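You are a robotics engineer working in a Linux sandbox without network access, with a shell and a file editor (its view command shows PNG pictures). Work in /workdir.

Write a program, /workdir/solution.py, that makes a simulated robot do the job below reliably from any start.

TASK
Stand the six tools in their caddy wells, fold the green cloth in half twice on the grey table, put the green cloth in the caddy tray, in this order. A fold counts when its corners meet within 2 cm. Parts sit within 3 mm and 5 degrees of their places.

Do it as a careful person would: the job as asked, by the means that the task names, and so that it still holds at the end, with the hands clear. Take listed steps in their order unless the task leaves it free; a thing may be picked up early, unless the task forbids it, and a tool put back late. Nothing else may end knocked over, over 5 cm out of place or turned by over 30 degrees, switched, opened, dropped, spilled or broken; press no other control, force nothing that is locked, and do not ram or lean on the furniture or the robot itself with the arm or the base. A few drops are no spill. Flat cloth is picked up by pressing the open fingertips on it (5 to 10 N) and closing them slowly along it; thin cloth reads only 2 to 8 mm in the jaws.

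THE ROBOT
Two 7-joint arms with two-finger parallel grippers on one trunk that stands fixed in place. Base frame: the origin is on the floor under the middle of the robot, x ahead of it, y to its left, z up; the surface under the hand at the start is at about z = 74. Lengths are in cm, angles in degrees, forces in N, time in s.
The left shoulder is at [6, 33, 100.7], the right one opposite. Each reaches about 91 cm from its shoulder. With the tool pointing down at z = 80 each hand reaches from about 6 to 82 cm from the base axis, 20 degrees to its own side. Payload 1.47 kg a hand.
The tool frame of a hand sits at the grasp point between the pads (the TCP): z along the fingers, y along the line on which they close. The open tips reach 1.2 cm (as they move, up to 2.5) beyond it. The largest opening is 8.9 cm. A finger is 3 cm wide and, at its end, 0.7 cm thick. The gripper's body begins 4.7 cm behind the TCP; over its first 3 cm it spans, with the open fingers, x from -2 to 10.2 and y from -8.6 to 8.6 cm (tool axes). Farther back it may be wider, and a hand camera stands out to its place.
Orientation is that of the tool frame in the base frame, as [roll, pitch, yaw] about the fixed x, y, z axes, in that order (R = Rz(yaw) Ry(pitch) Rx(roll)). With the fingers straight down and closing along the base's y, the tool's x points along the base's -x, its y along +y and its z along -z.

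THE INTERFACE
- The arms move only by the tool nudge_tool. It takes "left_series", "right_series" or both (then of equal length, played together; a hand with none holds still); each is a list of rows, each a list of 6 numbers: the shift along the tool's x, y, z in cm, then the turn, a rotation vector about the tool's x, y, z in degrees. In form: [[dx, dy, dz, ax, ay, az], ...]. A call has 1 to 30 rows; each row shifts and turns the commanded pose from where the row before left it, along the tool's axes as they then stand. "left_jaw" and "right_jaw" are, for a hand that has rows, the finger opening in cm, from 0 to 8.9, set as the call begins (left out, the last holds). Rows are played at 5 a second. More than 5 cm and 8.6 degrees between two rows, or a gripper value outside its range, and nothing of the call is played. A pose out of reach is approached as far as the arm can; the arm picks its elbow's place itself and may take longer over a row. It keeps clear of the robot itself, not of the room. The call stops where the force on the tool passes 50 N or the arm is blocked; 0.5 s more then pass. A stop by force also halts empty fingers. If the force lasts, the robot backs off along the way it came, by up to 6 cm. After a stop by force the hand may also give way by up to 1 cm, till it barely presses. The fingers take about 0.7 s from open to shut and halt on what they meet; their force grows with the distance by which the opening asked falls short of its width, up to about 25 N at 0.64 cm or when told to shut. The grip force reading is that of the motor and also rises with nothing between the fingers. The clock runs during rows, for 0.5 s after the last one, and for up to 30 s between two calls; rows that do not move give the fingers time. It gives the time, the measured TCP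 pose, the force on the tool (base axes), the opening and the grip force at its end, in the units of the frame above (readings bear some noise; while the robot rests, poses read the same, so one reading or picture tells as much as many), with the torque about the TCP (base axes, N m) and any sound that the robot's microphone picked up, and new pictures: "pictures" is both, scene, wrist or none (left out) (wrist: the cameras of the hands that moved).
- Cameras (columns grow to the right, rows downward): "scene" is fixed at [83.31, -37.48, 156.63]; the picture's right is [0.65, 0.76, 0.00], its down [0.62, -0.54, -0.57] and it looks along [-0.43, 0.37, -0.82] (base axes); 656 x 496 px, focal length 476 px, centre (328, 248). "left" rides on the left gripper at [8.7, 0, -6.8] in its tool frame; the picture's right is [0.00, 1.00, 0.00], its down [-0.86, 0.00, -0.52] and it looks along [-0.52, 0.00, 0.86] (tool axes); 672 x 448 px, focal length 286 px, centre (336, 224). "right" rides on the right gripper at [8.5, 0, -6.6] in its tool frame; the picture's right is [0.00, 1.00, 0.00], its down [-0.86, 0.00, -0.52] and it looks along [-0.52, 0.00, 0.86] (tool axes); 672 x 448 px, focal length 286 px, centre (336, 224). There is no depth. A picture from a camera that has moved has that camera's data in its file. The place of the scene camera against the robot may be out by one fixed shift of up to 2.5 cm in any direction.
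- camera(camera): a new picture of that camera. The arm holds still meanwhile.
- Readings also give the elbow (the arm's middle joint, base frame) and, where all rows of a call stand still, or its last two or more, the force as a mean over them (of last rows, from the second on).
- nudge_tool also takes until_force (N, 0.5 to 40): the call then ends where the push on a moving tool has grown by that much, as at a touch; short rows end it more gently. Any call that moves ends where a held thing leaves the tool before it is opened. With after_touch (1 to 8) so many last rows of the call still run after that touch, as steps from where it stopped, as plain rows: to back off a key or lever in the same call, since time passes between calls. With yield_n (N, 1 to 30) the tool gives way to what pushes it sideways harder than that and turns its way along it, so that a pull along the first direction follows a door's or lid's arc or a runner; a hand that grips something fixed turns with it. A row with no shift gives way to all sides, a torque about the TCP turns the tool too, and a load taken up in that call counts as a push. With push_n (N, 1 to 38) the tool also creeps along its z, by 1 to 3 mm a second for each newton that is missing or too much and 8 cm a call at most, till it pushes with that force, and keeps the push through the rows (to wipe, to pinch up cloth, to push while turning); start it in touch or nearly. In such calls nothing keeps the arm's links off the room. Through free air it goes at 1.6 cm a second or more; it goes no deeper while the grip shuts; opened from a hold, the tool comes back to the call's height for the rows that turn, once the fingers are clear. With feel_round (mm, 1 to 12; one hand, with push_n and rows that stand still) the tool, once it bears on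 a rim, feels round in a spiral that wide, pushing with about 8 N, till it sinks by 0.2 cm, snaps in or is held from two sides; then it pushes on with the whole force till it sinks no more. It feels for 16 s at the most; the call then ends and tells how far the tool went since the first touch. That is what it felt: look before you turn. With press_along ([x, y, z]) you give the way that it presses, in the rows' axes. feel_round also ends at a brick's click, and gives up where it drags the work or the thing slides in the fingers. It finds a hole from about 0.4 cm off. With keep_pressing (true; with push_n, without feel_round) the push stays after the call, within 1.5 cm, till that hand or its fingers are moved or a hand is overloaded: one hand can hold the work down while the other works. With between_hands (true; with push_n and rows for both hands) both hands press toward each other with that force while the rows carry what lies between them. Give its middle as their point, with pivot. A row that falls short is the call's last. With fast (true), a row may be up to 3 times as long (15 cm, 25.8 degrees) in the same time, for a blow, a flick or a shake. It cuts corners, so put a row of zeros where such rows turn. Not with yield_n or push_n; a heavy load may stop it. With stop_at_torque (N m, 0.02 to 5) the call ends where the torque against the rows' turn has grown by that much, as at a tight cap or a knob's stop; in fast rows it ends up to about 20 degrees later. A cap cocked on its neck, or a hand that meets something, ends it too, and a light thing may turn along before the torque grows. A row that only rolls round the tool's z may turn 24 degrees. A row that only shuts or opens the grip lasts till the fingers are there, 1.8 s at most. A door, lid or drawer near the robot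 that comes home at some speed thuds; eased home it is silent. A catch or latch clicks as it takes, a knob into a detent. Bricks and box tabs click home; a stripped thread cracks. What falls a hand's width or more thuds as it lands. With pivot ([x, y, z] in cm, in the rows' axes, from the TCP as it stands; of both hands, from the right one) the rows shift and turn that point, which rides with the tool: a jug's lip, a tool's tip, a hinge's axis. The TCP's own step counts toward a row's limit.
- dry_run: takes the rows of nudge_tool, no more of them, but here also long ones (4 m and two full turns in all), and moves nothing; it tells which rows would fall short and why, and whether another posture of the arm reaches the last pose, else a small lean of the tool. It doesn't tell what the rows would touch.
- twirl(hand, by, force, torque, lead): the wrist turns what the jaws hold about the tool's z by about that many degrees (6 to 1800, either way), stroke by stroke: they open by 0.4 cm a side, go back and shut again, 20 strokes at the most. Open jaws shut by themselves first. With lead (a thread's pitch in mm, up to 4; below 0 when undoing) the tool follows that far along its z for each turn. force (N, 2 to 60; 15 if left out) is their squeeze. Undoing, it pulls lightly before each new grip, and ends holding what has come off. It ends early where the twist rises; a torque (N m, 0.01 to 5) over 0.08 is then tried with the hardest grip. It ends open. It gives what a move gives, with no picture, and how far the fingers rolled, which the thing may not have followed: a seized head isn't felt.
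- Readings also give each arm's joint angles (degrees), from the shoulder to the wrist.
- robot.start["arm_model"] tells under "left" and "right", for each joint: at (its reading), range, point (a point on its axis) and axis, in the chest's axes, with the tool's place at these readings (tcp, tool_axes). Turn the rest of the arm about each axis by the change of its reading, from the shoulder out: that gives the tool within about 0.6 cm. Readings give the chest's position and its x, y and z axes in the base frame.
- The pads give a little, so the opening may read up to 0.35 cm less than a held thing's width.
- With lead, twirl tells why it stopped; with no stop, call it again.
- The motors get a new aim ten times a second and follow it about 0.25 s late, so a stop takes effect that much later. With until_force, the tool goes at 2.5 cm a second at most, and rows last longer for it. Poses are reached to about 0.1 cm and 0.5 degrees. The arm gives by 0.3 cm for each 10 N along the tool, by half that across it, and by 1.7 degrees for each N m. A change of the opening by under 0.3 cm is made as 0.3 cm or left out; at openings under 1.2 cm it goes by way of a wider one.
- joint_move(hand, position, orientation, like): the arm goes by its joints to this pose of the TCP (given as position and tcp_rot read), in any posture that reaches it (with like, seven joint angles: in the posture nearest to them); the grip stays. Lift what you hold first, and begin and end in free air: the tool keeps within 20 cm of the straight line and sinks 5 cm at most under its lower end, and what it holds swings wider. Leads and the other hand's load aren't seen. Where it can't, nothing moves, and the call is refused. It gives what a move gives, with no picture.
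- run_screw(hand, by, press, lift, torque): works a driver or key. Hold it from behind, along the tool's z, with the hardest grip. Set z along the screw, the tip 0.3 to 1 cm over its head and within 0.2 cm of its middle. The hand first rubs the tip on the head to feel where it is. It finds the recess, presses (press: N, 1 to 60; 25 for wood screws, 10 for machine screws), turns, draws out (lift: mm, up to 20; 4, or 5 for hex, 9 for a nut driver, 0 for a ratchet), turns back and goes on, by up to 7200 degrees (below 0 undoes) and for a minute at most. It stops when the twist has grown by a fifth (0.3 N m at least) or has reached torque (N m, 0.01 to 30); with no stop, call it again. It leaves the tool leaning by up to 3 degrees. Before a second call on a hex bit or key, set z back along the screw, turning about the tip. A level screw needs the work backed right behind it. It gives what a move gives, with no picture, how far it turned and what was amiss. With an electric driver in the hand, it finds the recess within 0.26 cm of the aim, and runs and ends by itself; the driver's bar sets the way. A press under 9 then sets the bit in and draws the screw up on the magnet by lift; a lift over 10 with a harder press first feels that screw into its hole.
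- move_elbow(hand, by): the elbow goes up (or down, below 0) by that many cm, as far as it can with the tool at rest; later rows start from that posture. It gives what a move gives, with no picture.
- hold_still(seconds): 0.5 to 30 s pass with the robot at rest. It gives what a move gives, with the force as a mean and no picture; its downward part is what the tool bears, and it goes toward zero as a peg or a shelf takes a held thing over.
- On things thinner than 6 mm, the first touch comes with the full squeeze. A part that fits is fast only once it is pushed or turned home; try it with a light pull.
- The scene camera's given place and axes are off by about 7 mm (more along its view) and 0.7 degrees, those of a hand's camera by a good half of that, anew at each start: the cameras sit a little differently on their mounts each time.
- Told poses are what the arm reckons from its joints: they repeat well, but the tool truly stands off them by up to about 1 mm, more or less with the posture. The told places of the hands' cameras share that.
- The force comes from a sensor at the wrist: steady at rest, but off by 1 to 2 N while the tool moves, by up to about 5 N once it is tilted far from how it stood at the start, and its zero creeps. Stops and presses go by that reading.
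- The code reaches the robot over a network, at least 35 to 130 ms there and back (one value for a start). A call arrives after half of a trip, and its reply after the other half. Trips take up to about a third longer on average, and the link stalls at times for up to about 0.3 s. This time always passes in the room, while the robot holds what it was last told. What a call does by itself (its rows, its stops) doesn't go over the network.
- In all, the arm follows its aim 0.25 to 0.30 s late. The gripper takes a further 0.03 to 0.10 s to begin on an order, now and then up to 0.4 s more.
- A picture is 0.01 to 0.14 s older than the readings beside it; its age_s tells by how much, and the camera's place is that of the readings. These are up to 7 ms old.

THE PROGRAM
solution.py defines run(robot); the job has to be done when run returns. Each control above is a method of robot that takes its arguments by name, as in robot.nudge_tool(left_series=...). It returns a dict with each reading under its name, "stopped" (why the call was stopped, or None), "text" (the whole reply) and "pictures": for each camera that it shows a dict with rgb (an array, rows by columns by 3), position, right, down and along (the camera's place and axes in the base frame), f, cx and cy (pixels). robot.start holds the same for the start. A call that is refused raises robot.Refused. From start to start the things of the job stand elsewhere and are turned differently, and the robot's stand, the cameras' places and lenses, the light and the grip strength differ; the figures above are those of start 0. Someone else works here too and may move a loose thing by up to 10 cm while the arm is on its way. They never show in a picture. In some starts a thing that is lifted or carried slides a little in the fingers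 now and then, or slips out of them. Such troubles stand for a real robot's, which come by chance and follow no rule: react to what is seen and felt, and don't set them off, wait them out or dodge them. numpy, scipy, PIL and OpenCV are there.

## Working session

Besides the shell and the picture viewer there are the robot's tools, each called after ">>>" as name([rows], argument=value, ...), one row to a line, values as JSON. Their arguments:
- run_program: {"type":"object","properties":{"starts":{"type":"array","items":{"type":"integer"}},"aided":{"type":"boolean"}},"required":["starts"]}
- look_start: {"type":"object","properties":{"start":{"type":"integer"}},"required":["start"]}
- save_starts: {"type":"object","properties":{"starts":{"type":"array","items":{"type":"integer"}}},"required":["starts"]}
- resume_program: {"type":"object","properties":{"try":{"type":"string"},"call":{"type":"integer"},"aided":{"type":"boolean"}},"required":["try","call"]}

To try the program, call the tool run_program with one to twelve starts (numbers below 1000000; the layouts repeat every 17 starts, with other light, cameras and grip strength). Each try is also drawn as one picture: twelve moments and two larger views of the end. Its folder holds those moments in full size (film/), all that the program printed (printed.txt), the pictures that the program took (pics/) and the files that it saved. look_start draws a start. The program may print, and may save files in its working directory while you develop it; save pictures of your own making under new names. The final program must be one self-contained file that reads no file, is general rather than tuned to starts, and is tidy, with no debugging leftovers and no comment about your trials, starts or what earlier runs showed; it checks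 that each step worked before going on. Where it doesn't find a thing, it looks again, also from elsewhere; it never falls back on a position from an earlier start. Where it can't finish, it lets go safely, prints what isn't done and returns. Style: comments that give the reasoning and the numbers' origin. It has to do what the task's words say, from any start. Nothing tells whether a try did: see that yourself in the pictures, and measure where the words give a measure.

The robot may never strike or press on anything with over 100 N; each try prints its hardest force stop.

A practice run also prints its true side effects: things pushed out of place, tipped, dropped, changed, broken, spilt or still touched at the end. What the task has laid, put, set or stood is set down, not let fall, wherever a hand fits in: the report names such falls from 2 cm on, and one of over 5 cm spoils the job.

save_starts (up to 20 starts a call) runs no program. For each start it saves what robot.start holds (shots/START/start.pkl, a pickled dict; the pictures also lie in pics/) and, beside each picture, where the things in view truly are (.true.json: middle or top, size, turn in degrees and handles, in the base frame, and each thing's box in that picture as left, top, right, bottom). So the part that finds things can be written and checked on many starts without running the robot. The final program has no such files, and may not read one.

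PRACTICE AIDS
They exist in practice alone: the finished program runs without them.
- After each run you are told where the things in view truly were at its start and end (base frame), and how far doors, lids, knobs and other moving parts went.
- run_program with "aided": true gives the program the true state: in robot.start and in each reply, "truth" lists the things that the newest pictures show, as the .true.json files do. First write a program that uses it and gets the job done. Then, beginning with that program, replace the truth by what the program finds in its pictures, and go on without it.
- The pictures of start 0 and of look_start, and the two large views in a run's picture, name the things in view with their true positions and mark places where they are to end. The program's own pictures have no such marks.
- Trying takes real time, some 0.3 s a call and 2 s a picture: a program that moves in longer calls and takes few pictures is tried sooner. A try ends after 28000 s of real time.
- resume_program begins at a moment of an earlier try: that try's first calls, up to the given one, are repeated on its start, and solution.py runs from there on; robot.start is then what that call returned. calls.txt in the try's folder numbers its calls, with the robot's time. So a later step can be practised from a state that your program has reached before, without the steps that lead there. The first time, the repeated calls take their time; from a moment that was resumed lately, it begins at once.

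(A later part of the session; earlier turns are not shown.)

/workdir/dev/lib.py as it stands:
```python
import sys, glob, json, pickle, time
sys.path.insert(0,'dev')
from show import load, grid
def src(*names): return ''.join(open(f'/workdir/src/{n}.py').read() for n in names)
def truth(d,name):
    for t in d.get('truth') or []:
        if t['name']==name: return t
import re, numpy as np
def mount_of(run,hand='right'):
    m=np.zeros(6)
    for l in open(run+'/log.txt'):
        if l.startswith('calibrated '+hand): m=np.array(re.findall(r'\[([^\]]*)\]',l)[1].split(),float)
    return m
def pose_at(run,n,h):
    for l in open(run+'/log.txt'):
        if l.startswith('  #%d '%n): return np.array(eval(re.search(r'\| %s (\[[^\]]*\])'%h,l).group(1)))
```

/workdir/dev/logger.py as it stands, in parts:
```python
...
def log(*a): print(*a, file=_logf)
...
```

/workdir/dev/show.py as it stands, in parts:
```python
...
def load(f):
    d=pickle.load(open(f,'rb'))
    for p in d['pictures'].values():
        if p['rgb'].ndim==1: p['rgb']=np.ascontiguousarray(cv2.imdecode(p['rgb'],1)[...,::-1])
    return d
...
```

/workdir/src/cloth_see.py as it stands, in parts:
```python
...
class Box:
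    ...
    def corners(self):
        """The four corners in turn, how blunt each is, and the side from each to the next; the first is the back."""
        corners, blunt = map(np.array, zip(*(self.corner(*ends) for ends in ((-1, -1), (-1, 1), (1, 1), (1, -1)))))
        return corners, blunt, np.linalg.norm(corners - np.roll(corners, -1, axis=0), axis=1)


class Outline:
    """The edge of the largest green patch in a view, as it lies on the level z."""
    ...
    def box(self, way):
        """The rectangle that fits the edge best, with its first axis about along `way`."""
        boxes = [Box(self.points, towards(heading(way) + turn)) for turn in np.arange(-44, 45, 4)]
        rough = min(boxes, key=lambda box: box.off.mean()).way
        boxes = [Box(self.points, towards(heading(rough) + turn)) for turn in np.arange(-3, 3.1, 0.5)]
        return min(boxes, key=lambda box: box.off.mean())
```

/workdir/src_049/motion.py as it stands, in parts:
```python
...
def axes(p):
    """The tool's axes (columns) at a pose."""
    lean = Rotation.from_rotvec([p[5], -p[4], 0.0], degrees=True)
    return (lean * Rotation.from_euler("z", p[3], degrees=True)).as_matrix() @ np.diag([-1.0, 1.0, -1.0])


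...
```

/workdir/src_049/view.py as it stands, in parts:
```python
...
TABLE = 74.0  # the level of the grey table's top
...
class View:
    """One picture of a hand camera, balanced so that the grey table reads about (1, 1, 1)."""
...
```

```bash
cd /workdir && cat > dev/t_f1b.py <<'E'
from lib import *
exec(src('motion','view','caddy','tool_see','cloth_see','work'))
import cv2
rows=[]; ims=[]
for run in sorted(glob.glob('runs/03[3-7]_start*')+glob.glob('runs/049_start*')+glob.glob('runs/050_start*')):
    prev=''
    for l in open(run+'/log.txt'):
        if l.startswith('== '):
            if l.startswith('== fold1') and prev.startswith('== spread'):
                n=int(l.split()[-1]); f=f'{run}/r{n:03d}.pkl'
                if glob.glob(f):
                    d=load(f); t=truth(d,'green cloth')
                    if t:
                        v=View(d['pictures']['right'],mount_of(run)); o=Outline(v,TABLE+0.24); box=o.box(np.array([-1.,0])); C=np.array(t['own_corners'])
                        if abs(box.length-16)<2.5 and abs(box.width-31.5)<2.5:
                            L=np.c_[(C[:,:2]-box.middle)@box.axes.T,C[:,2]]; L=L[np.argsort(-L[:,2])]
                            E=[(p[0]-p[-1]) for p in (L[L[:,1]<0],L[L[:,1]>0])]
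                            c,b,s=box.corners()
                            rows.append((max(np.linalg.norm(e[:2]) for e in E),run[5:8]+run[14:],n,E,s,b,o.area,box.misfit,c))
            prev=l
rows.sort(key=lambda r:r[0])
np.set_printoptions(precision=1,suppress=True,floatmode='fixed',sign=' ')
for e,run,n,E,s,b,a,m,c in rows: print('%.1f'%e,run.ljust(6),E[0][:2],E[1][:2],'s',s[[0,3,1,2]],'b',b[:2],'%.0f %.1f'%(a,m),'%.1f'%(s[0]-s[2]))
pickle.dump(rows,open('dev/f1rows.pkl','wb'))
E
python3 dev/t_f1b.py
```

```text
0.1 050111 [-0.1 -0.1] [-0.1 -0.1] s [ 32.3  15.8  16.0  30.8] b [ 0.4  0.3] 496 0.5 1.4
0.3 049104 [-0.1  0.3] [ 0.1 -0.3] s [ 32.3  15.8  16.1  30.5] b [ 0.5  0.4] 496 0.7 1.8
0.3 03613  [ 0.1  0.3] [-0.2  0.1] s [ 31.8  15.9  15.9  31.3] b [ 0.2  0.1] 486 1.7 0.5
0.4 0333   [-0.1  0.4] [ 0.0  0.4] s [ 32.0  15.8  15.7  31.8] b [ 0.4  0.1] 504 0.6 0.2
0.4 0360   [-0.2 -0.3] [-0.1 -0.4] s [ 32.2  15.8  16.3  31.6] b [ 0.2  0.4] 505 0.3 0.6
0.6 049106 [ 0.4  0.4] [-0.3  0.2] s [ 32.2  15.9  16.1  31.4] b [ 0.3  0.4] 501 0.5 0.8
0.7 050135 [-0.1  0.4] [ 0.2 -0.7] s [ 31.7  16.2  15.6  31.7] b [ 0.2  0.4] 499 0.4 -0.0
0.7 049116 [-0.5 -0.3] [-0.2 -0.7] s [ 32.1  16.1  16.3  31.6] b [ 0.4  0.5] 507 0.4 0.5
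0.8 049107 [-0.4 -0.7] [-0.1 -0.8] s [ 32.5  16.0  16.2  31.2] b [ 0.3  0.6] 500 0.5 1.2
0.8 049109 [-0.2 -0.1] [-0.2 -0.8] s [ 32.5  15.8  15.6  31.4] b [ 0.4  0.4] 500 0.6 1.1
0.8 050119 [-0.4 -0.5] [-0.2 -0.8] s [ 32.5  15.8  16.2  31.2] b [ 0.6  0.5] 501 0.6 1.3
0.8 0331   [-0.2  0.3] [ 0.8 -0.2] s [ 31.6  15.9  16.0  30.8] b [ 0.3  0.4] 487 1.6 0.8
0.9 050131 [ 0.4 -0.8] [-0.2 -0.8] s [ 32.6  15.7  16.1  31.4] b [ 0.5  0.7] 504 0.7 1.2
0.9 049103 [-0.2  0.8] [-0.4  0.8] s [ 32.6  15.8  16.2  31.3] b [ 0.7  0.3] 504 0.5 1.3
0.9 0362   [ 0.0 -0.1] [-0.2 -0.9] s [ 32.4  15.7  16.1  30.8] b [ 0.4  0.6] 502 0.6 1.6
1.0 050132 [ 0.0  0.7] [-0.9  0.5] s [ 32.0  15.9  16.4  31.6] b [ 0.1  0.5] 496 0.9 0.4
1.0 050118 [-0.4 -0.3] [-0.3 -1.0] s [ 32.7  15.8  15.8  30.7] b [ 0.1  0.6] 501 0.8 2.0
1.2 050118 [-0.3  0.4] [-1.1 -0.5] s [ 31.8  15.9  15.7  31.8] b [ 0.3  0.4] 504 0.5 -0.0
1.3 050145 [ 0.0 -0.5] [-1.1 -0.6] s [ 32.3  15.7  15.6  32.0] b [ 0.1  0.8] 507 1.0 0.4
1.3 0330   [-0.3 -0.7] [-0.8 -1.0] s [ 32.7  15.7  14.1  31.2] b [ 0.1  0.8] 490 1.1 1.5
1.3 049105 [-0.3 -0.7] [-1.3 -0.0] s [ 32.2  15.9  15.8  31.5] b [ 0.3  0.1] 508 0.4 0.7
1.3 0335   [ 0.9 -1.0] [ 0.1 -1.3] s [ 33.0  15.7  15.8  31.3] b [ 0.9  0.4] 508 0.8 1.7
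1.4 0363   [ 0.9 -1.1] [-0.2 -0.9] s [ 32.6  15.8  16.1  31.9] b [ 1.1  0.6] 506 0.9 0.7
1.4 049114 [-0.3 -0.6] [-1.1 -0.9] s [ 32.4  15.9  16.3  30.7] b [ 0.3  0.9] 505 0.6 1.7
1.6 049102 [-1.3 -0.9] [-0.8 -0.7] s [ 32.7  16.1  15.5  31.5] b [ 0.4  0.8] 501 0.9 1.2
1.7 0367   [-0.3 -0.1] [ 1.7  0.1] s [ 31.9  15.8  16.2  31.2] b [ 0.2  0.1] 499 0.5 0.6
1.8 050115 [-1.5  1.1] [ 1.3 -1.2] s [ 33.0  16.4  14.3  31.4] b [ 1.2  0.6] 499 0.9 1.7
1.9 050149 [ 1.3  1.0] [ 1.9  0.2] s [ 32.7  16.1  16.2  31.6] b [ 0.2  0.9] 515 0.6 1.1
2.1 0366   [ 1.4 -1.6] [-0.3 -1.4] s [ 33.3  15.9  16.1  31.2] b [ 1.7  0.6] 505 1.1 2.1
2.2 049111 [ 1.3 -0.4] [ 1.0 -2.0] s [ 32.3  15.6  15.7  31.0] b [ 0.7  0.4] 500 0.8 1.3
2.4 0338   [ 1.9  1.4] [-0.4 -2.2] s [ 32.1  16.0  16.2  31.6] b [ 0.1  1.7] 524 2.0 0.5
2.4 050152 [-1.6  1.8] [-0.3 -1.3] s [ 32.9  17.2  16.0  31.4] b [ 1.6  0.4] 514 0.9 1.5
2.5 03610  [-1.9 -1.7] [ 0.0 -2.0] s [ 32.2  16.2  16.1  31.2] b [ 0.3  0.4] 503 0.7 1.0
2.6 03310  [-2.6 -0.3] [-0.3 -0.9] s [ 32.0  16.2  15.7  31.6] b [ 0.0  0.9] 516 1.5 0.4
2.8 049115 [ 1.1  2.6] [-0.1  0.7] s [ 32.6  15.7  16.2  30.8] b [ 0.6  0.6] 499 1.0 1.8
2.9 0332   [ 2.8 -0.7] [-0.6 -0.8] s [ 32.7  17.4  16.0  31.1] b [ 0.9  0.7] 512 0.6 1.6
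3.1 050132 [-0.4  1.4] [ 2.9  1.2] s [ 33.1  15.7  17.2  31.2] b [ 0.3  1.7] 510 0.7 1.9
3.1 0361   [ 3.0 -0.8] [-0.5 -1.4] s [ 32.9  16.9  16.1  31.0] b [ 1.1  0.5] 512 0.7 1.8
3.3 050128 [ 0.0 -1.7] [-3.0 -1.4] s [ 33.3  15.7  16.7  31.3] b [ 0.8  1.7] 519 1.5 2.0
3.3 03615  [-0.3  1.3] [ 3.2  0.8] s [ 33.2  15.8  17.4  31.2] b [ 0.4  1.4] 514 0.7 2.0
3.4 049118 [-3.3 -1.0] [ 0.6  0.6] s [ 32.2  16.1  16.0  31.4] b [ 0.6  0.7] 504 0.5 0.8
3.8 0368   [-1.6  3.1] [-3.0 -2.4] s [ 34.4  16.2  17.3  31.9] b [ 1.9  2.8] 522 1.6 2.5
5.6 03315  [ 1.2  3.0] [ 0.4 -5.6] s [ 34.3  16.3  14.6  31.0] b [ 0.5  0.4] 504 2.5 3.3
```

```bash
cd /workdir && cat src/tool_do.py src/work.py
```

```text
# ---------------------------------------------------------------------------
# Standing the tools in their wells
# ---------------------------------------------------------------------------

class ToolWork:
    def __init__(self, place):
        self.place, self.arms, self.tools = place, place.arms, place.tools
        self.hand = "left"

    def others(self, tool):
        return [other for other in self.tools if other is not tool and other.foot is not None]

    def obstacles(self, tool):
        return np.vstack([np.zeros((0, 4))] + [other.balls() for other in self.others(tool)])

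    def in_well(self, tool):
        return tool.foot is not None and tool.standing() and dist(tool.foot[:2], self.place.caddy.well(tool.well)) < 0.5

    def take_hand(self, *points):
        """Work with the hand whose arm is about half stretched (48 cm) at the points; keep it if in doubt."""
        def strain(hand):
            return max(abs(dist(xy[:2], SHOULDER[hand][:2]) - 48) for xy in points)

        if strain(self.hand) > max(17, strain(OTHER[self.hand])):
            self.hand = OTHER[self.hand]
        self.place.park(OTHER[self.hand])
        return self.hand

    def look_down(self, xy):
        """Two views of a place, 16 cm apart, so that what one tool hides in one shows in the other."""
        hand = self.take_hand(xy)
        yaw = free_yaw(hand, xy, self.place.caddy.yaw + 90 * round((self.arms.pose(hand)[3] - self.place.caddy.yaw) / 90))[0]
        arm = heading(xy - SHOULDER[hand][:2])
        yaw = arm + SIDE[hand] * np.clip(SIDE[hand] * (yaw - arm), 60, 300)
        return [self.place.look(hand, aimed(on_level(xy + aside * towards(yaw + 90), RIM), 100, yaw, off=20))
                for aside in (-8, 8)]

    def survey(self):
        """Bring the places of the caddy and of all tools up to date."""
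        place = self.place
        views = self.look_down(place.caddy.middle)
        caddy = place.follow_caddy(self.hand, views)
        if caddy is None:
            place.find_caddy()
            views = self.look_down(place.caddy.middle)
            caddy = place.follow_caddy(self.hand, views)
        if caddy is None:
            raise Setback("I lost sight of the caddy")
        for tool in self.tools:
            if tool.foot is not None and place.caddy.outside(tool.foot[:2]) < 0:
                tool.foot = on_level(caddy.to_base(place.caddy.to_own(tool.foot[:2])), tool.foot[2])
        place.caddy = caddy
        for tool in self.tools:
            self.locate(tool, views, 12)
        for side in ((0, -20), (16, -4), (-16, -4), (0, 20)):
            missing = [tool for tool in self.tools if tool.foot is None]
            if missing:
                views = self.look_down(caddy.to_base(side))
                for tool in missing:
                    self.locate(tool, views, 30)

    def locate(self, tool, views, reach):
        """Look for the tool where it was and, if it isn't there, all over the views."""
        caddy, match = self.place.caddy, Match(tool, views, self.others(tool))
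        fit = (0.0, None, UP)
        if self.in_well(tool) and match.likeness(tool.foot, UP, tool.sunk) > 0.6 * tool.usual:
            return
        if tool.foot is not None and tool.standing():
            fit = match.upright(tool.foot[:2], caddy)
        log('  locate', tool.name, fit[0], fit[1], *DEV_truth(self, tool))  # DEV
        if fit[0] < tool.usual - 0.15:
            fit = max(fit, match.search(caddy, self.place.table, reach), key=lambda fit: fit[0])
            log('  search', tool.name, *fit)  # DEV
        _, tool.foot, tool.axis = fit if fit[0] > 0.7 * tool.usual else (0.0, None, UP)
        tool.sunk = caddy.sunk(tool.foot) if tool.foot is not None and tool.standing() else 0.0

    def grip_yaws(self, tool, hand, feet, opening):
        """A yaw at each of two places of the tool's foot, with room round the fingers, and as like as can be.

        The arm's own small errors cancel if the hand doesn't turn in between.
        """
        balls, yaws = self.obstacles(tool), SIDE[hand] * np.arange(-60, 400, 7.5)
        merits = []
        for foot in feet:
            arm = heading(foot[:2] - SHOULDER[hand][:2])
            room = np.array([hand_clearance(pose(foot, foot[2] + tool.grip, yaw), opening, balls) for yaw in yaws])
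            merits.append(np.minimum(room, 1.2) - 0.1 * np.maximum(np.abs(SIDE[hand] * (yaws - arm) - 180) - 130, 0)
                          - 0.0005 * np.abs(yaws - self.arms.pose(hand)[3]))
        merit = merits[0][:, None] + merits[1] - 0.008 * np.abs(yaws[:, None] - yaws)
        first, second = np.unravel_index(merit.argmax(), merit.shape)
        log('yaws', yaws[first], yaws[second], merits[0][first], merits[1][second])  # DEV
        return yaws[first], yaws[second]

    def low_way(self, tool, start, end):
        """The lowest way for the held tool between two poses that clears the other tools by 0.7 cm."""
        balls = self.obstacles(tool)
        vias = [(start[:2] + end[:2]) / 2] + [self.place.caddy.to_base((u, w)) for u in range(-8, 9, 2) for w in range(-12, 10, 3)]
        vias.sort(key=lambda via: dist(start[:2], via) + dist(via, end[:2]))
        all_known = len(self.others(tool)) == len(self.tools) - 1
        for z in RIM + tool.grip + np.arange(1.5, 10 * all_known, 2.0):
            for via in vias:
                way = np.array([at_height(start, z), pose(via, z, (start[3] + end[3]) / 2), at_height(end, z)])
                poses = [a + t * (b - a) for a, b in zip(way, way[1:]) for t in np.linspace(0, 1, 12)]
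                low = balls[balls[:, 2] > z - tool.grip - 0.7]
                if all(np.all(np.linalg.norm(low[:, :2] - p[:2], axis=1) > tool.radius + 0.9)
                       and hand_clearance(p, 2 * tool.radius, balls) > 0.5 for p in poses):
                    return list(way)
        return [at_height(p, CLEAR + tool.grip) for p in (start, end)]

    def sight_well(self, tool, hand, yaw):
        """The well's middle, seen from the same pose over it as the tool will be: the camera's errors cancel."""
        place = self.place
        view = place.look(hand, pose(place.caddy.well(tool.well), CLEAR, yaw))
        for other in self.others(tool):
            other.blot(view, view.clear)
        caddy = place.follow_caddy(hand, [view])
        if caddy is None or dist(caddy.well(tool.well), place.caddy.well(tool.well)) > 0.8:
            raise Setback("the caddy isn't where it was")
        log('  well', place.caddy.well(tool.well), caddy.well(tool.well), well_middle(view, caddy, tool.well))  # DEV
        return well_middle(view, caddy, tool.well)

    def pick(self, tool, hand, yaw, opening):
        """Take the standing tool from above."""
        place, arms = self.place, self.arms
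        # Look again from above it and from round it: it may have been moved while the hand came.
        for z in (CLEAR, tool.foot[2] + tool.grip):
            p = pose(tool.foot, z, yaw)
            if z == CLEAR:
                place.go(**{hand: place.way_to(hand, p)}, jaw=opening, rest=1, look=True)
            else:
                place.go(**{hand: [at_height(p, CLEAR - 1), p]}, step=1.5, until_force=4, rest=1, look=True)
            if dist(arms.pose(hand)[:3], p[:3]) > 0.4:
                raise Setback("the hand doesn't get to the " + tool.name)
            match = Match(tool, [place.view(hand)], self.others(tool))
            likeness, foot, _ = match.adjust(tool.foot, UP, np.eye(3)[:2], sunk=tool.sunk)
            log('  pick', z, likeness, foot, foot - tool.foot, *DEV_truth(self, tool))  # DEV
            if likeness < tool.usual * (0.75 if z == CLEAR else 0.5) or dist(foot, tool.foot) > 0.7:
                raise Setback("the " + tool.name + " isn't where it was")
            if z == CLEAR:
                tool.foot = foot
        arms.stay([hand], jaw=max(2 * tool.radius - 1.5, 0), pictures="wrist")
        if not self.holding(tool, hand):
            raise Setback("the fingers missed the " + tool.name)

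    def holding(self, tool, hand):
        """The blower's rubber gives by up to 1 cm; empty fingers shut 1.5 cm further than the tool is wide."""
        return -1.25 < self.arms.gap(hand) - 2 * tool.radius < 0.5

    def in_hand(self, tool, hand, foot, along):
        """Where the last picture shows the held tool's foot (tool axes), if it has moved along that axis only."""
        R, tips = self.arms.tool_axes(hand), self.arms.pose(hand)[:3]
        match = Match(tool, [self.place.view(hand)])
        for step in (0.6, 0.2):
            likeness, found, _ = match.adjust(tips + R @ foot, -R[:, 2], [R[:, along]], step=step)
            foot = (found - tips) @ R
        log('  in hand', likeness, foot - (0, 0, tool.grip), 'tips', tips, *DEV_truth(self, tool))  # DEV
        if likeness < 0.4 or not self.holding(tool, hand):
            raise Setback("the " + tool.name + " isn't in the hand")
        return foot

    def seat(self, tool, hand, over, below):
        """Lower the tool, whose foot is `below` the fingertips, into the well under the pose `over`."""
        arms = self.arms

        def seated():
            log('  depth', arms.pose(hand)[2] - below - FLOOR)  # DEV
            return arms.pose(hand)[2] - below < FLOOR + 0.8

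        # The chamfer leads the foot in from 0.2 cm off. The light caddy would be dragged along by
        # a tool that slid on its rim, so the tool is lifted between the places that are tried.
        for shift in [np.zeros(2), *(0.25 * towards(np.array([0, 180, 60, 240, 120, 300])).T)]:
            p = pose(over[:2] + shift, RIM + below + 0.5, over[3])
            self.place.go(**{hand: [at_height(arms.pose(hand), max(arms.pose(hand)[2], p[2])), p]}, step=1)
            arms.move(**{hand: at_height(p, FLOOR + tool.grip - 0.7)}, step=0.2, until_force=3)
            if not seated():
                arms.call("nudge_tool", **{hand + "_series": [[0, 0, 0.02, 0, 0, 0]] * 10}, push_n=6, yield_n=1)
            if seated():
                return True
        return False

    def stand(self, tool):
        """Take one standing tool to its well."""
        place, arms = self.place, self.arms
        well = on_level(place.caddy.well(tool.well), FLOOR)
        hand, opening = self.take_hand(tool.foot, well), 2 * tool.radius + 1.6
        yaws = self.grip_yaws(tool, hand, (tool.foot, well), opening)
        well[:2] = self.sight_well(tool, hand, yaws[1])
        self.pick(tool, hand, yaws[0], opening)
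        foot = self.in_hand(tool, hand, np.array([0, 0, tool.grip]), along=0)
        way = self.low_way(tool, pose(tool.foot, 0, yaws[0]), pose(well, 0, yaws[1]))
        place.go(**{hand: way}, step=2, rest=1, look=True)
        below = np.clip(self.in_hand(tool, hand, foot, along=2)[2], tool.grip, tool.grip + 1.5)
        if self.seat(tool, hand, way[-1], below):
            tool.foot, tool.sunk = well, RIM - FLOOR
        else:
            # It sits askew in the fingers or the caddy has moved: stand it where it stood and begin anew.
            place.go(**{hand: [at_height(p, p[2] + below - tool.grip) for p in way[::-1]]}, step=2)
            arms.move(**{hand: at_height(way[0], tool.foot[2] + below - 1)}, step=0.3, until_force=3)
        self.let_go(hand)

    def let_go(self, hand):
        """Open just enough to clear the tool, and not its neighbours, and rise."""
        arms = self.arms
        arms.stay([hand], jaw=min(arms.gap(hand) + 2, OPEN))
        arms.move(**{hand: at_height(arms.pose(hand), max(arms.pose(hand)[2], CLEAR))}, step=2)

    def run(self):
        tries = {tool: 0 for tool in self.tools}
        for _ in range(12):
            try:
                self.survey()
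                to_do = [tool for tool in self.tools if not self.in_well(tool) and tool.foot is not None and tool.standing()]
                if not to_do:
                    break
                tool = min(to_do, key=lambda tool: tries[tool] // 3)
                tries[tool] += 1
                log('==', tool.name)  # DEV
                self.stand(tool)
            except Setback as setback:
                print('setback', str(setback)[-60:], self.arms.robot.n)  # DEV
                log('SETBACK', setback)  # DEV
                self.let_go(self.hand)
        print([tool.name for tool in self.tools if not self.in_well(tool)])


# ---------------------------------------------------------------------------
# The workplace: what is known of the things, and how to look at them
# ---------------------------------------------------------------------------

CLEAR = 88.0  # fingertips at this height pass over the tallest tool (85.2) and any heap of cloth
PARKED = {"left": pose((30, 45), 104, 120), "right": pose((33, -47), 104, -150)}


class Workplace:
    def __init__(self, robot):
        self.arms = Arms(robot)
        self.mount = {hand: np.zeros(6) for hand in HANDS}
        self.table = Table()
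        self.caddy = None
        self.tools = the_tools()

    def go(self, **move):
        """A move that is meant to touch nothing."""
        if not self.arms.move(**move):
            raise Setback(self.arms.reading["stopped"])
        for hand in HANDS:
            if hand in move and dist(self.arms.pose(hand)[:3], np.atleast_2d(move[hand])[-1, :3]) > 2.5:
                raise Setback(f"the {hand} arm doesn't get there")

    def way_to(self, hand, p):
        """The way to a pose: up, over and down."""
        here = self.arms.pose(hand)
        if dist(here[:2], p[:2]) < 1.5 and abs(here[3] - p[3]) < 10:
            return [p]
        up = at_height(here, max(here[2], CLEAR))
        if SIDE[hand] * here[1] < -15:
            up[0] = max(up[0], 33)  # straight up it would meet the other arm's shoulder
        return [up, at_height(p, max(p[2], CLEAR)), p]

    def park(self, hand):
        if dist(self.arms.pose(hand)[:3], PARKED[hand][:3]) > 3:
            self.go(**{hand: self.way_to(hand, PARKED[hand])})

    def by_joints(self, hand, p):
        """Go to a pose in free air by the joints, so as to end with the elbow up and every joint far from its stops."""
        R = axes(p)
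        like = [heading(p[:2] - SHOULDER[hand][:2]), 0, 0, 110, 0, 75, SIDE[hand] * (p[3] - middle_yaw(hand, p))]
        try:
            self.arms.call("joint_move", hand=hand, position=(p[:3] - TIP * R[:, 2]).tolist(), like=[float(a) for a in like],
                           orientation=Rotation.from_matrix(R).as_euler("xyz", degrees=True).tolist())
        except self.arms.robot.Refused as refusal:
            log('** refused', refusal)  # DEV
            self.go(**{hand: p}, step=3)

    def raise_elbow(self, hand):
        """Bring the elbow up while the hand stays where it is."""
        self.arms.call("move_elbow", hand=hand, by=40)
        if abs(self.arms.reading[hand + "_joint angles"][2]) > 50:
            self.by_joints(hand, self.arms.pose(hand))

    def straighten(self, hand, anyway=False):
        """Untwist an arm whose upper arm or wrist has rolled over, which cramps it."""
        joints, p = self.arms.reading[hand + "_joint angles"], self.arms.pose(hand)
        if anyway or abs(joints[2]) > 95 or joints[5] < -20:
            away = p[:2] - SHOULDER[hand][:2]
            out = SHOULDER[hand][:2] + np.clip(np.linalg.norm(away), 36, 62) * unit(away)
            self.arms.move(**{hand: [pose(out, max(p[2], CLEAR), p[3]), pose(out, CLEAR + 12, p[3])]}, step=3)
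            if self.arms.pose(hand)[2] > CLEAR + 6:
                self.by_joints(hand, pose((42, 36 * SIDE[hand]), 104, 180 * SIDE[hand]))

    def view(self, hand):
        """The picture that the hand's camera took at the end of the last move."""
        view = View(self.arms.reading["pictures"][hand], self.mount[hand])
        view.hide_fingers(self.arms.pose(hand)[:3], self.arms.tool_axes(hand), self.arms.gap(hand))
        return view

    def look(self, hand, p, jaw=OPEN):
        self.go(**{hand: self.way_to(hand, in_reach(hand, p))}, jaw=jaw, rest=1, look=True)
        return self.view(hand)

    def find_caddy(self):
        """Look for the caddy, first where the left hand works best, then round that."""
        self.park("right")
        for target in ((46, 7), (46, -12), (46, 26), (62, 7), (34, 7), (46, 7)):
            view = self.look("left", aimed((*target, RIM), 109, 180, tilt=14))
            score, caddy = spot_caddy(view)
            log('spot', score, caddy and caddy.place)  # DEV
            if score > 0.42:
                self.caddy = caddy
                self.table.add(view, caddy)
                return
        raise GiveUp("I can't find the caddy")

    def calibrate(self, hand):
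        """Find how the camera sits on the hand, from the caddy's edges as seen from all round.

        Its told place is off by more than the 1 mm of play that a tool has in its well.
        """
        for _ in range(4):
            self.park(OTHER[hand])
            wells = on_level(self.caddy.to_base((0, 7)), RIM)
            arm = heading(wells[:2] - SHOULDER[hand][:2])
            views, edges, caddies = [], [], []
            for turn, z, tilt, aside in ((70, 92, 0, 0), (180, 101, 20, 7), (180, 92, 0, -7), (290, 92, 0, 0)):
                yaw = arm + SIDE[hand] * turn
                view = self.look(hand, aimed(wells + on_level(aside * towards(yaw + 90), 0), z, yaw, tilt))
                score, caddy = spot_caddy(view, self.caddy)
                if score < 0.3:
                    break
                self.table.add(view, caddy)
                caddy, found, _ = trace_caddy(view, caddy, np.zeros(6), 2.0)
                views.append(view), edges.append(found), caddies.append(caddy)
            else:
                caddy, mount, share = fit_caddy(views, edges, caddies[-1], np.zeros(6), 2.0)
                log('calibrated', hand, caddy.place, mount, share, self.table.near, self.table.left)  # DEV
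                # Under half of the edges fit if the caddy was moved between the views.
                if share > 0.45:
                    self.caddy, self.mount[hand] = caddy, mount
                    return
            self.find_caddy()
        raise GiveUp("I can't see the caddy's edges well enough")

    def follow_caddy(self, hand, views):
        """Where the views show the caddy, if it's still near its known place."""
        mount, caddy = self.mount[hand], self.caddy
        for _ in range(2):
            traced = [trace_caddy(view, caddy, mount, 0.01) for view in views]
            caddy, _, share = fit_caddy(views, [edges for _, edges, _ in traced], traced[0][0], mount, 0.01)
            score = np.mean([edge_score(view, caddy) for view in views])
            log('follow', caddy.place, share, score)  # DEV
            if share > 0.4 and score > 0.35:
                return caddy
            caddy = spot_caddy(views[0])[1] or self.caddy
        return None
```

```bash
cd /workdir && cat src/tool_see.py; sed -n 1,75p src/caddy.py
```

```text
# ---------------------------------------------------------------------------
# Seeing the tools
# ---------------------------------------------------------------------------

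UP = np.array([0.0, 0.0, 1.0])


class Tool:
    """A round tool, known by its colour and its profile (both measured in close views).

    `profile` lists (height, radius, whether the piece from there up has the
    tool's colour); `hue` and `spread` are in degrees; `vivid` is the colour's
    saturation; `usual` is the likeness that a clear view of it gives; `grip`
    is how far above the foot the fingertips take it.
    """

    def __init__(self, name, well, hue, spread, vivid, usual, grip, profile):
        self.name, self.well, self.usual, self.grip = name, well, usual, grip
        self.hue, self.spread, self.vivid = hue, spread, vivid
        self.heights, self.radii, self.coloured = np.array(profile, float).T
        self.radius, self.length = self.radii.max(), self.heights[-1]
        self.foot, self.axis = None, UP
        self.sunk = 0.0  # how much of it a well hides

    def standing(self):
        return self.axis[2] > 0.9

    def balls(self, foot=None, axis=None):
        """Balls (x, y, z, radius) that fill the tool's outline: a row of rings of small ones."""
        foot, axis = (self.foot, self.axis) if foot is None else (foot, axis)
        heights = np.linspace(0.2, self.length - 0.2, int(self.length / 0.6))
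        points = self.rings(foot, axis, heights, np.interp(heights, self.heights, self.radii) - 0.2, 30)
        return np.c_[points.reshape(-1, 3), np.full(points.size // 3, 0.25)]

    @staticmethod
    def rings(foot, axis, heights, radii, step):
        side = unit(np.cross(axis, (0.6, 0.8, 0.0) if abs(axis[2]) > 0.7 else UP))
        ring = towards(np.arange(0, 360, step)).T @ np.array([side, np.cross(axis, side)])
        return foot + heights[:, None, None] * axis + radii[:, None, None] * ring

    def colour_map(self, view):
        """1 where a pixel has the tool's colour and 0 where not."""
        if self.name not in view.maps:
            hue, saturation, value = cv2.split(cv2.cvtColor(view.rgb, cv2.COLOR_RGB2HSV))
            vivid = saturation * value / (value + 0.05) / self.vivid
            vivid = np.clip(np.minimum(1.6 * vivid - 0.4, 7 - 4 * vivid), 0, 1)
            near = np.clip(3 - 2 * np.abs(wrap(hue - self.hue)) / self.spread, 0, 1)
            view.maps[self.name] = cv2.GaussianBlur(vivid * near, (0, 0), 0.8)
        return view.maps[self.name]

    def draw(self, view, foot, axis, corner, size, sunk):
        """The tool's coloured pieces as the view would show them, in a window of the picture."""
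        rings = self.rings(foot, axis, np.maximum(self.heights, sunk), self.radii, 12)
        # Drawn three times as fine, with four more bits for the corners' places.
        pixels = np.clip((view.pixels(rings) - corner + 1 / 3) * 48, -1e6, 1e6).astype(np.int32)
        canvas = np.zeros((3 * size[1], 3 * size[0]), np.uint8)
        level = (view.origin - foot) @ axis
        for k in np.argsort(-np.abs(self.heights[1:] + self.heights[:-1] - 2 * level)):
            if self.heights[k + 1] > sunk:
                hull = cv2.convexHull(pixels[k:k + 2].reshape(-1, 2))
                cv2.fillConvexPoly(canvas, hull, 255 * int(self.coloured[k]), 8, 4)
        return cv2.resize(canvas, tuple(size), interpolation=cv2.INTER_AREA).astype(np.float32) / 255

    def blot(self, view, mask):
        """Set the mask to 0 where the view shows this tool."""
        rings = self.rings(self.foot, self.axis, np.maximum(self.heights, self.sunk), self.radii + 0.15, 20)
        pixels = np.clip(view.pixels(rings), -3000, 3000).astype(np.int32)
        for k in range(len(pixels) - 1):
            cv2.fillConvexPoly(mask, cv2.convexHull(pixels[k:k + 2].reshape(-1, 2)), 0.0)


def the_tools():
    """The six tools, those of the wells' far row first: so each can be carried low to its well."""
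    return [
        Tool("putty pot", 5, 41, 9, 0.7, 0.95, 2.9, [(0, 2.4, 1), (4.0, 2.4, 1), (4.0, 2.5, 1), (5.0, 2.5, 1)]),
        Tool("screen spray", 3, 165, 24, 0.45, 0.86, 4.4,
             [(0, 1.5, 0), (2.8, 1.5, 1), (6.2, 1.5, 0), (7.0, 1.5, 0), (7.6, 0.92, 1), (10.2, 0.92, 1)]),
        Tool("air blower", 4, 219, 15, 0.62, 0.93, 4.1,
             [(0, 1.7, 1), (0.7, 2.0, 1), (4.6, 2.0, 1), (5.9, 1.6, 1), (6.8, 0.65, 0), (10.8, 0.22, 0)]),
        Tool("lens fluid bottle", 0, 21, 11, 0.55, 0.7, 2.7,
             [(0, 0.75, 1), (2.3, 0.8, 0), (3.6, 0.8, 1), (3.9, 0.8, 1), (4.3, 0.56, 0), (4.9, 0.56, 0),
              (6.1, 0.35, 0)]),
        Tool("red lens brush", 1, 2, 7, 0.56, 0.85, 3.4,
             [(0, 0.92, 1), (5.5, 1.0, 1), (5.6, 0.82, 1), (6.2, 0.82, 0), (8.2, 1.0, 0), (8.9, 0.7, 0)]),
        Tool("swab tube", 2, 344, 11, 0.38, 0.8, 4.6, [(0, 1.28, 1), (7.2, 1.28, 0), (8.2, 1.3, 0)])]


class Match:
    """One tool against its colour in some views, leaving out the fingers and the other tools."""

    def __init__(self, tool, views, others=()):
        self.tool, self.views = tool, views
        self.masks = [view.clear.copy() for view in views]
        for other in others:
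            for view, mask in zip(views, self.masks):
                other.blot(view, mask)

    def likeness_near(self, foot, axis, sunk=0.0):
        """A function that tells the likeness (1 at best) for poses within about 1 cm of this one."""
        tool, windows = self.tool, []
        ends = foot + np.outer((0, tool.length), axis)
        box = (ends[:, None] + (tool.radius + 1) * np.vstack([np.eye(3), -np.eye(3)])).reshape(-1, 3)
        for view, mask in zip(self.views, self.masks):
            corner = np.clip(view.pixels(box).min(axis=0), 0, view.size).astype(int)
            end = np.clip(view.pixels(box).max(axis=0), 0, view.size).astype(int)
            if min(end - corner) > 4:
                window = slice(corner[1], end[1]), slice(corner[0], end[0])
                windows.append((view, corner, end - corner, mask[window], (tool.colour_map(view) * mask)[window]))

        def likeness(foot, axis):
            both, either = 0.0, 20.0  # a few pixels alone are no match
            for view, corner, size, mask, colour in windows:
                drawn = tool.draw(view, foot, axis, corner, size, sunk)
                both += 2 * float((drawn * colour).sum())
                either += float((drawn * mask).sum() + colour.sum())
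            return both / either
        return likeness

    def likeness(self, foot, axis, sunk=0.0):
        return self.likeness_near(foot, axis, sunk)(foot, axis)

    def adjust(self, foot, axis, shifts, turns=(), step=0.3, sunk=0.0):
        """Shift the tool along `shifts` and turn it about `turns` till it fits best: likeness, foot, axis."""
        likeness, half = self.likeness_near(foot, axis, sunk), self.tool.length / 2
        basis = np.array([np.r_[v, 0, 0, 0] for v in shifts] + [np.r_[0, 0, 0, v] for v in turns], float)

        def moved(amounts):
            change = amounts @ basis
            turned = Rotation.from_rotvec(change[3:] / half).apply(axis)
            return foot + change[:3] + (axis - turned) * half, turned

        start = np.zeros(len(basis))
        options = {"initial_simplex": np.vstack([start, step * np.eye(len(basis))]), "xatol": 0.01, "fatol": 1e-3,
                   "maxfev": 60 * len(basis)}
        fit = minimize(lambda amounts: -likeness(*moved(amounts)), start, method="Nelder-Mead", options=options)
        return (-fit.fun, *moved(fit.x))

    def upright(self, xy, caddy, step=0.3):
        """The best fit of the tool standing near xy."""
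        level = caddy.level(xy)
        return self.adjust(on_level(xy, level), UP, np.eye(3)[:2], step=step, sunk=caddy.sunk(xy))

    def lying(self, foot, axis, step=0.3):
        return self.adjust(foot, axis, np.eye(3), (UP, unit(np.cross(UP, axis))), step)

    def spots(self, view, mask):
        """The pixels where the tool's colour stands out most from what is round it."""
        colour = self.tool.colour_map(view) * mask
        width = view.focal * self.tool.radius / (view.origin[2] - RIM)
        response = cv2.GaussianBlur(colour, (0, 0), 0.6 * width) - cv2.GaussianBlur(colour, (0, 0), 2.5 * width)
        peaks = np.argwhere((response == ndimage.maximum_filter(response, int(2 * width) + 1)) & (response > 0.05))
        return peaks[np.argsort(-response[tuple(peaks.T)])[:4], ::-1]

    def search(self, caddy, table, reach):
        """The best fit on the table within `reach` of the caddy, standing or lying."""
        tool, upright, flat = self.tool, [], []
        marks = np.arange(0.5, tool.length, 1.0)
        marks = marks[tool.coloured[np.searchsorted(tool.heights, marks) - 1] > 0]
        for view, mask in zip(self.views, self.masks):
            places = view.on_plane(4 * np.indices(view.size // 4).transpose(2, 1, 0) + 1.5, TABLE)
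            region = np.float32((table.inside(places) > 1) & (caddy.outside(places) < reach))
            for pixel in self.spots(view, mask * cv2.resize(region, tuple(view.size))):
                level = caddy.level(view.on_plane(pixel, RIM))
                upright += [(on_level(view.on_plane(pixel, level + mark), level), UP) for mark in marks]
                middle = on_level(view.on_plane(pixel, level + tool.radius), level + tool.radius)
                flat += [(middle - np.median(marks) * axis, axis)
                         for axis in on_level(towards(np.arange(0, 360, 20)).T, 0.0)]
        fits = []
        for foot, _ in sorted(upright, key=lambda guess: self.likeness(*guess))[-3:]:
            fits.append(self.upright(self.upright(foot[:2], caddy, step=0.6)[1][:2], caddy))
        if max((fit[0] for fit in fits), default=0.0) < tool.usual - 0.1:
            for foot, axis in sorted(flat, key=lambda guess: self.likeness(*guess))[-4:]:
                likeness, foot, axis = self.lying(*self.lying(foot, axis, step=1.0)[1:])
                # With three more ways to fit, a lying pose has to do a little better.
                if axis[2] < 0.9 and TABLE < foot[2] + axis[2] * tool.length / 2 < RIM + 6:
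                    fits.append((likeness - 0.04, foot, axis))
        return max((fit for fit in fits if table.inside(fit[1]) > 0), key=lambda fit: fit[0], default=(0.0, None, UP))


# ---------------------------------------------------------------------------
# Seeing the caddy
#
# Its own frame: the origin in its middle, the first axis across it and the
# second from the tray toward the wells. Its sizes are measured in close views.
# ---------------------------------------------------------------------------

RIM = TABLE + 2.4    # the top of the tray's walls and of the block of wells
FLOOR = TABLE + 0.4  # the floor of the tray and of the wells
HALF_WIDTH, HALF_LENGTH = 10.3, 15.3
TRAY_MIDDLE, TRAY_HALF = (0.0, -5.0), 9.9
# Middle and radius of each well, from the narrowest to the widest.
WELLS = [(-6.42, 7.2, 0.91), (-0.41, 7.2, 1.11), (6.01, 7.2, 1.38),
         (-6.42, 12.2, 1.62), (-0.41, 12.2, 2.12), (6.01, 12.2, 2.52)]
WELL_POINTS = 30


def caddy_edges():
    """Points on the caddy's edges, and the way from the dark to the light side at each."""
    ring = towards(np.arange(WELL_POINTS) * 360 / WELL_POINTS).T
    # What shows of a well is the lower edge of its chamfer, 0.2 cm down.
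    points = [on_level((u, w) + radius * ring, RIM - 0.2) for u, w, radius in WELLS]
    normals = [ring] * len(WELLS)
    for normal in towards(np.arange(0, 360, 90)).T:
        out, half = (abs(v) @ (HALF_WIDTH, HALF_LENGTH) for v in (normal, across(normal)))
        along = np.arange(1.2 - half, half - 1.2, 0.5)
        points.append(on_level(out * normal + along[:, None] * across(normal), RIM))
        normals.append(np.tile(normal, (len(along), 1)))
    return np.vstack(points), np.vstack(normals)


EDGE_POINTS, EDGE_NORMALS = caddy_edges()


class Caddy:
    def __init__(self, place):
        self.place = np.array(place, float)  # x, y, yaw
        self.middle, self.yaw = self.place[:2], self.place[2]
        self.axes = np.array([towards(self.yaw), towards(self.yaw + 90)])

    def to_base(self, local):
        return self.middle + np.asarray(local, float) @ self.axes

    def to_own(self, xy):
        return (np.asarray(xy, float) - self.middle) @ self.axes.T

    def well(self, index):
        return self.to_base(WELLS[index][:2])

    def corners(self):
        return self.to_base(np.array([(1, 1), (-1, 1), (-1, -1), (1, -1)]) * (HALF_WIDTH, HALF_LENGTH))

    def outside(self, xy):
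        """How far the points lie outside the caddy (below 0: over it)."""
        over = np.abs(self.to_own(xy)) - (HALF_WIDTH, HALF_LENGTH)
        return np.linalg.norm(np.maximum(over, 0), axis=-1) + np.minimum(over.max(axis=-1), 0)

    def sunk(self, xy):
        """How deep a thing that stands at that place is in a well."""
        return RIM - FLOOR if any(dist(xy[:2], self.well(k)) < 0.5 for k in range(len(WELLS))) else 0.0

    def level(self, xy):
        """The height of what a thing stands on at that place."""
        if self.outside(xy) > 0:
            return TABLE
        return FLOOR if self.to_own(xy)[1] < TRAY_MIDDLE[1] + TRAY_HALF else RIM - self.sunk(xy)

    def edges(self):
        return np.c_[self.to_base(EDGE_POINTS[:, :2]), EDGE_POINTS[:, 2]], EDGE_NORMALS @ self.axes


def spot_caddy(view, near=None):
    """The caddy's rough place in a view, by sliding its edges over the view as seen from above."""
```

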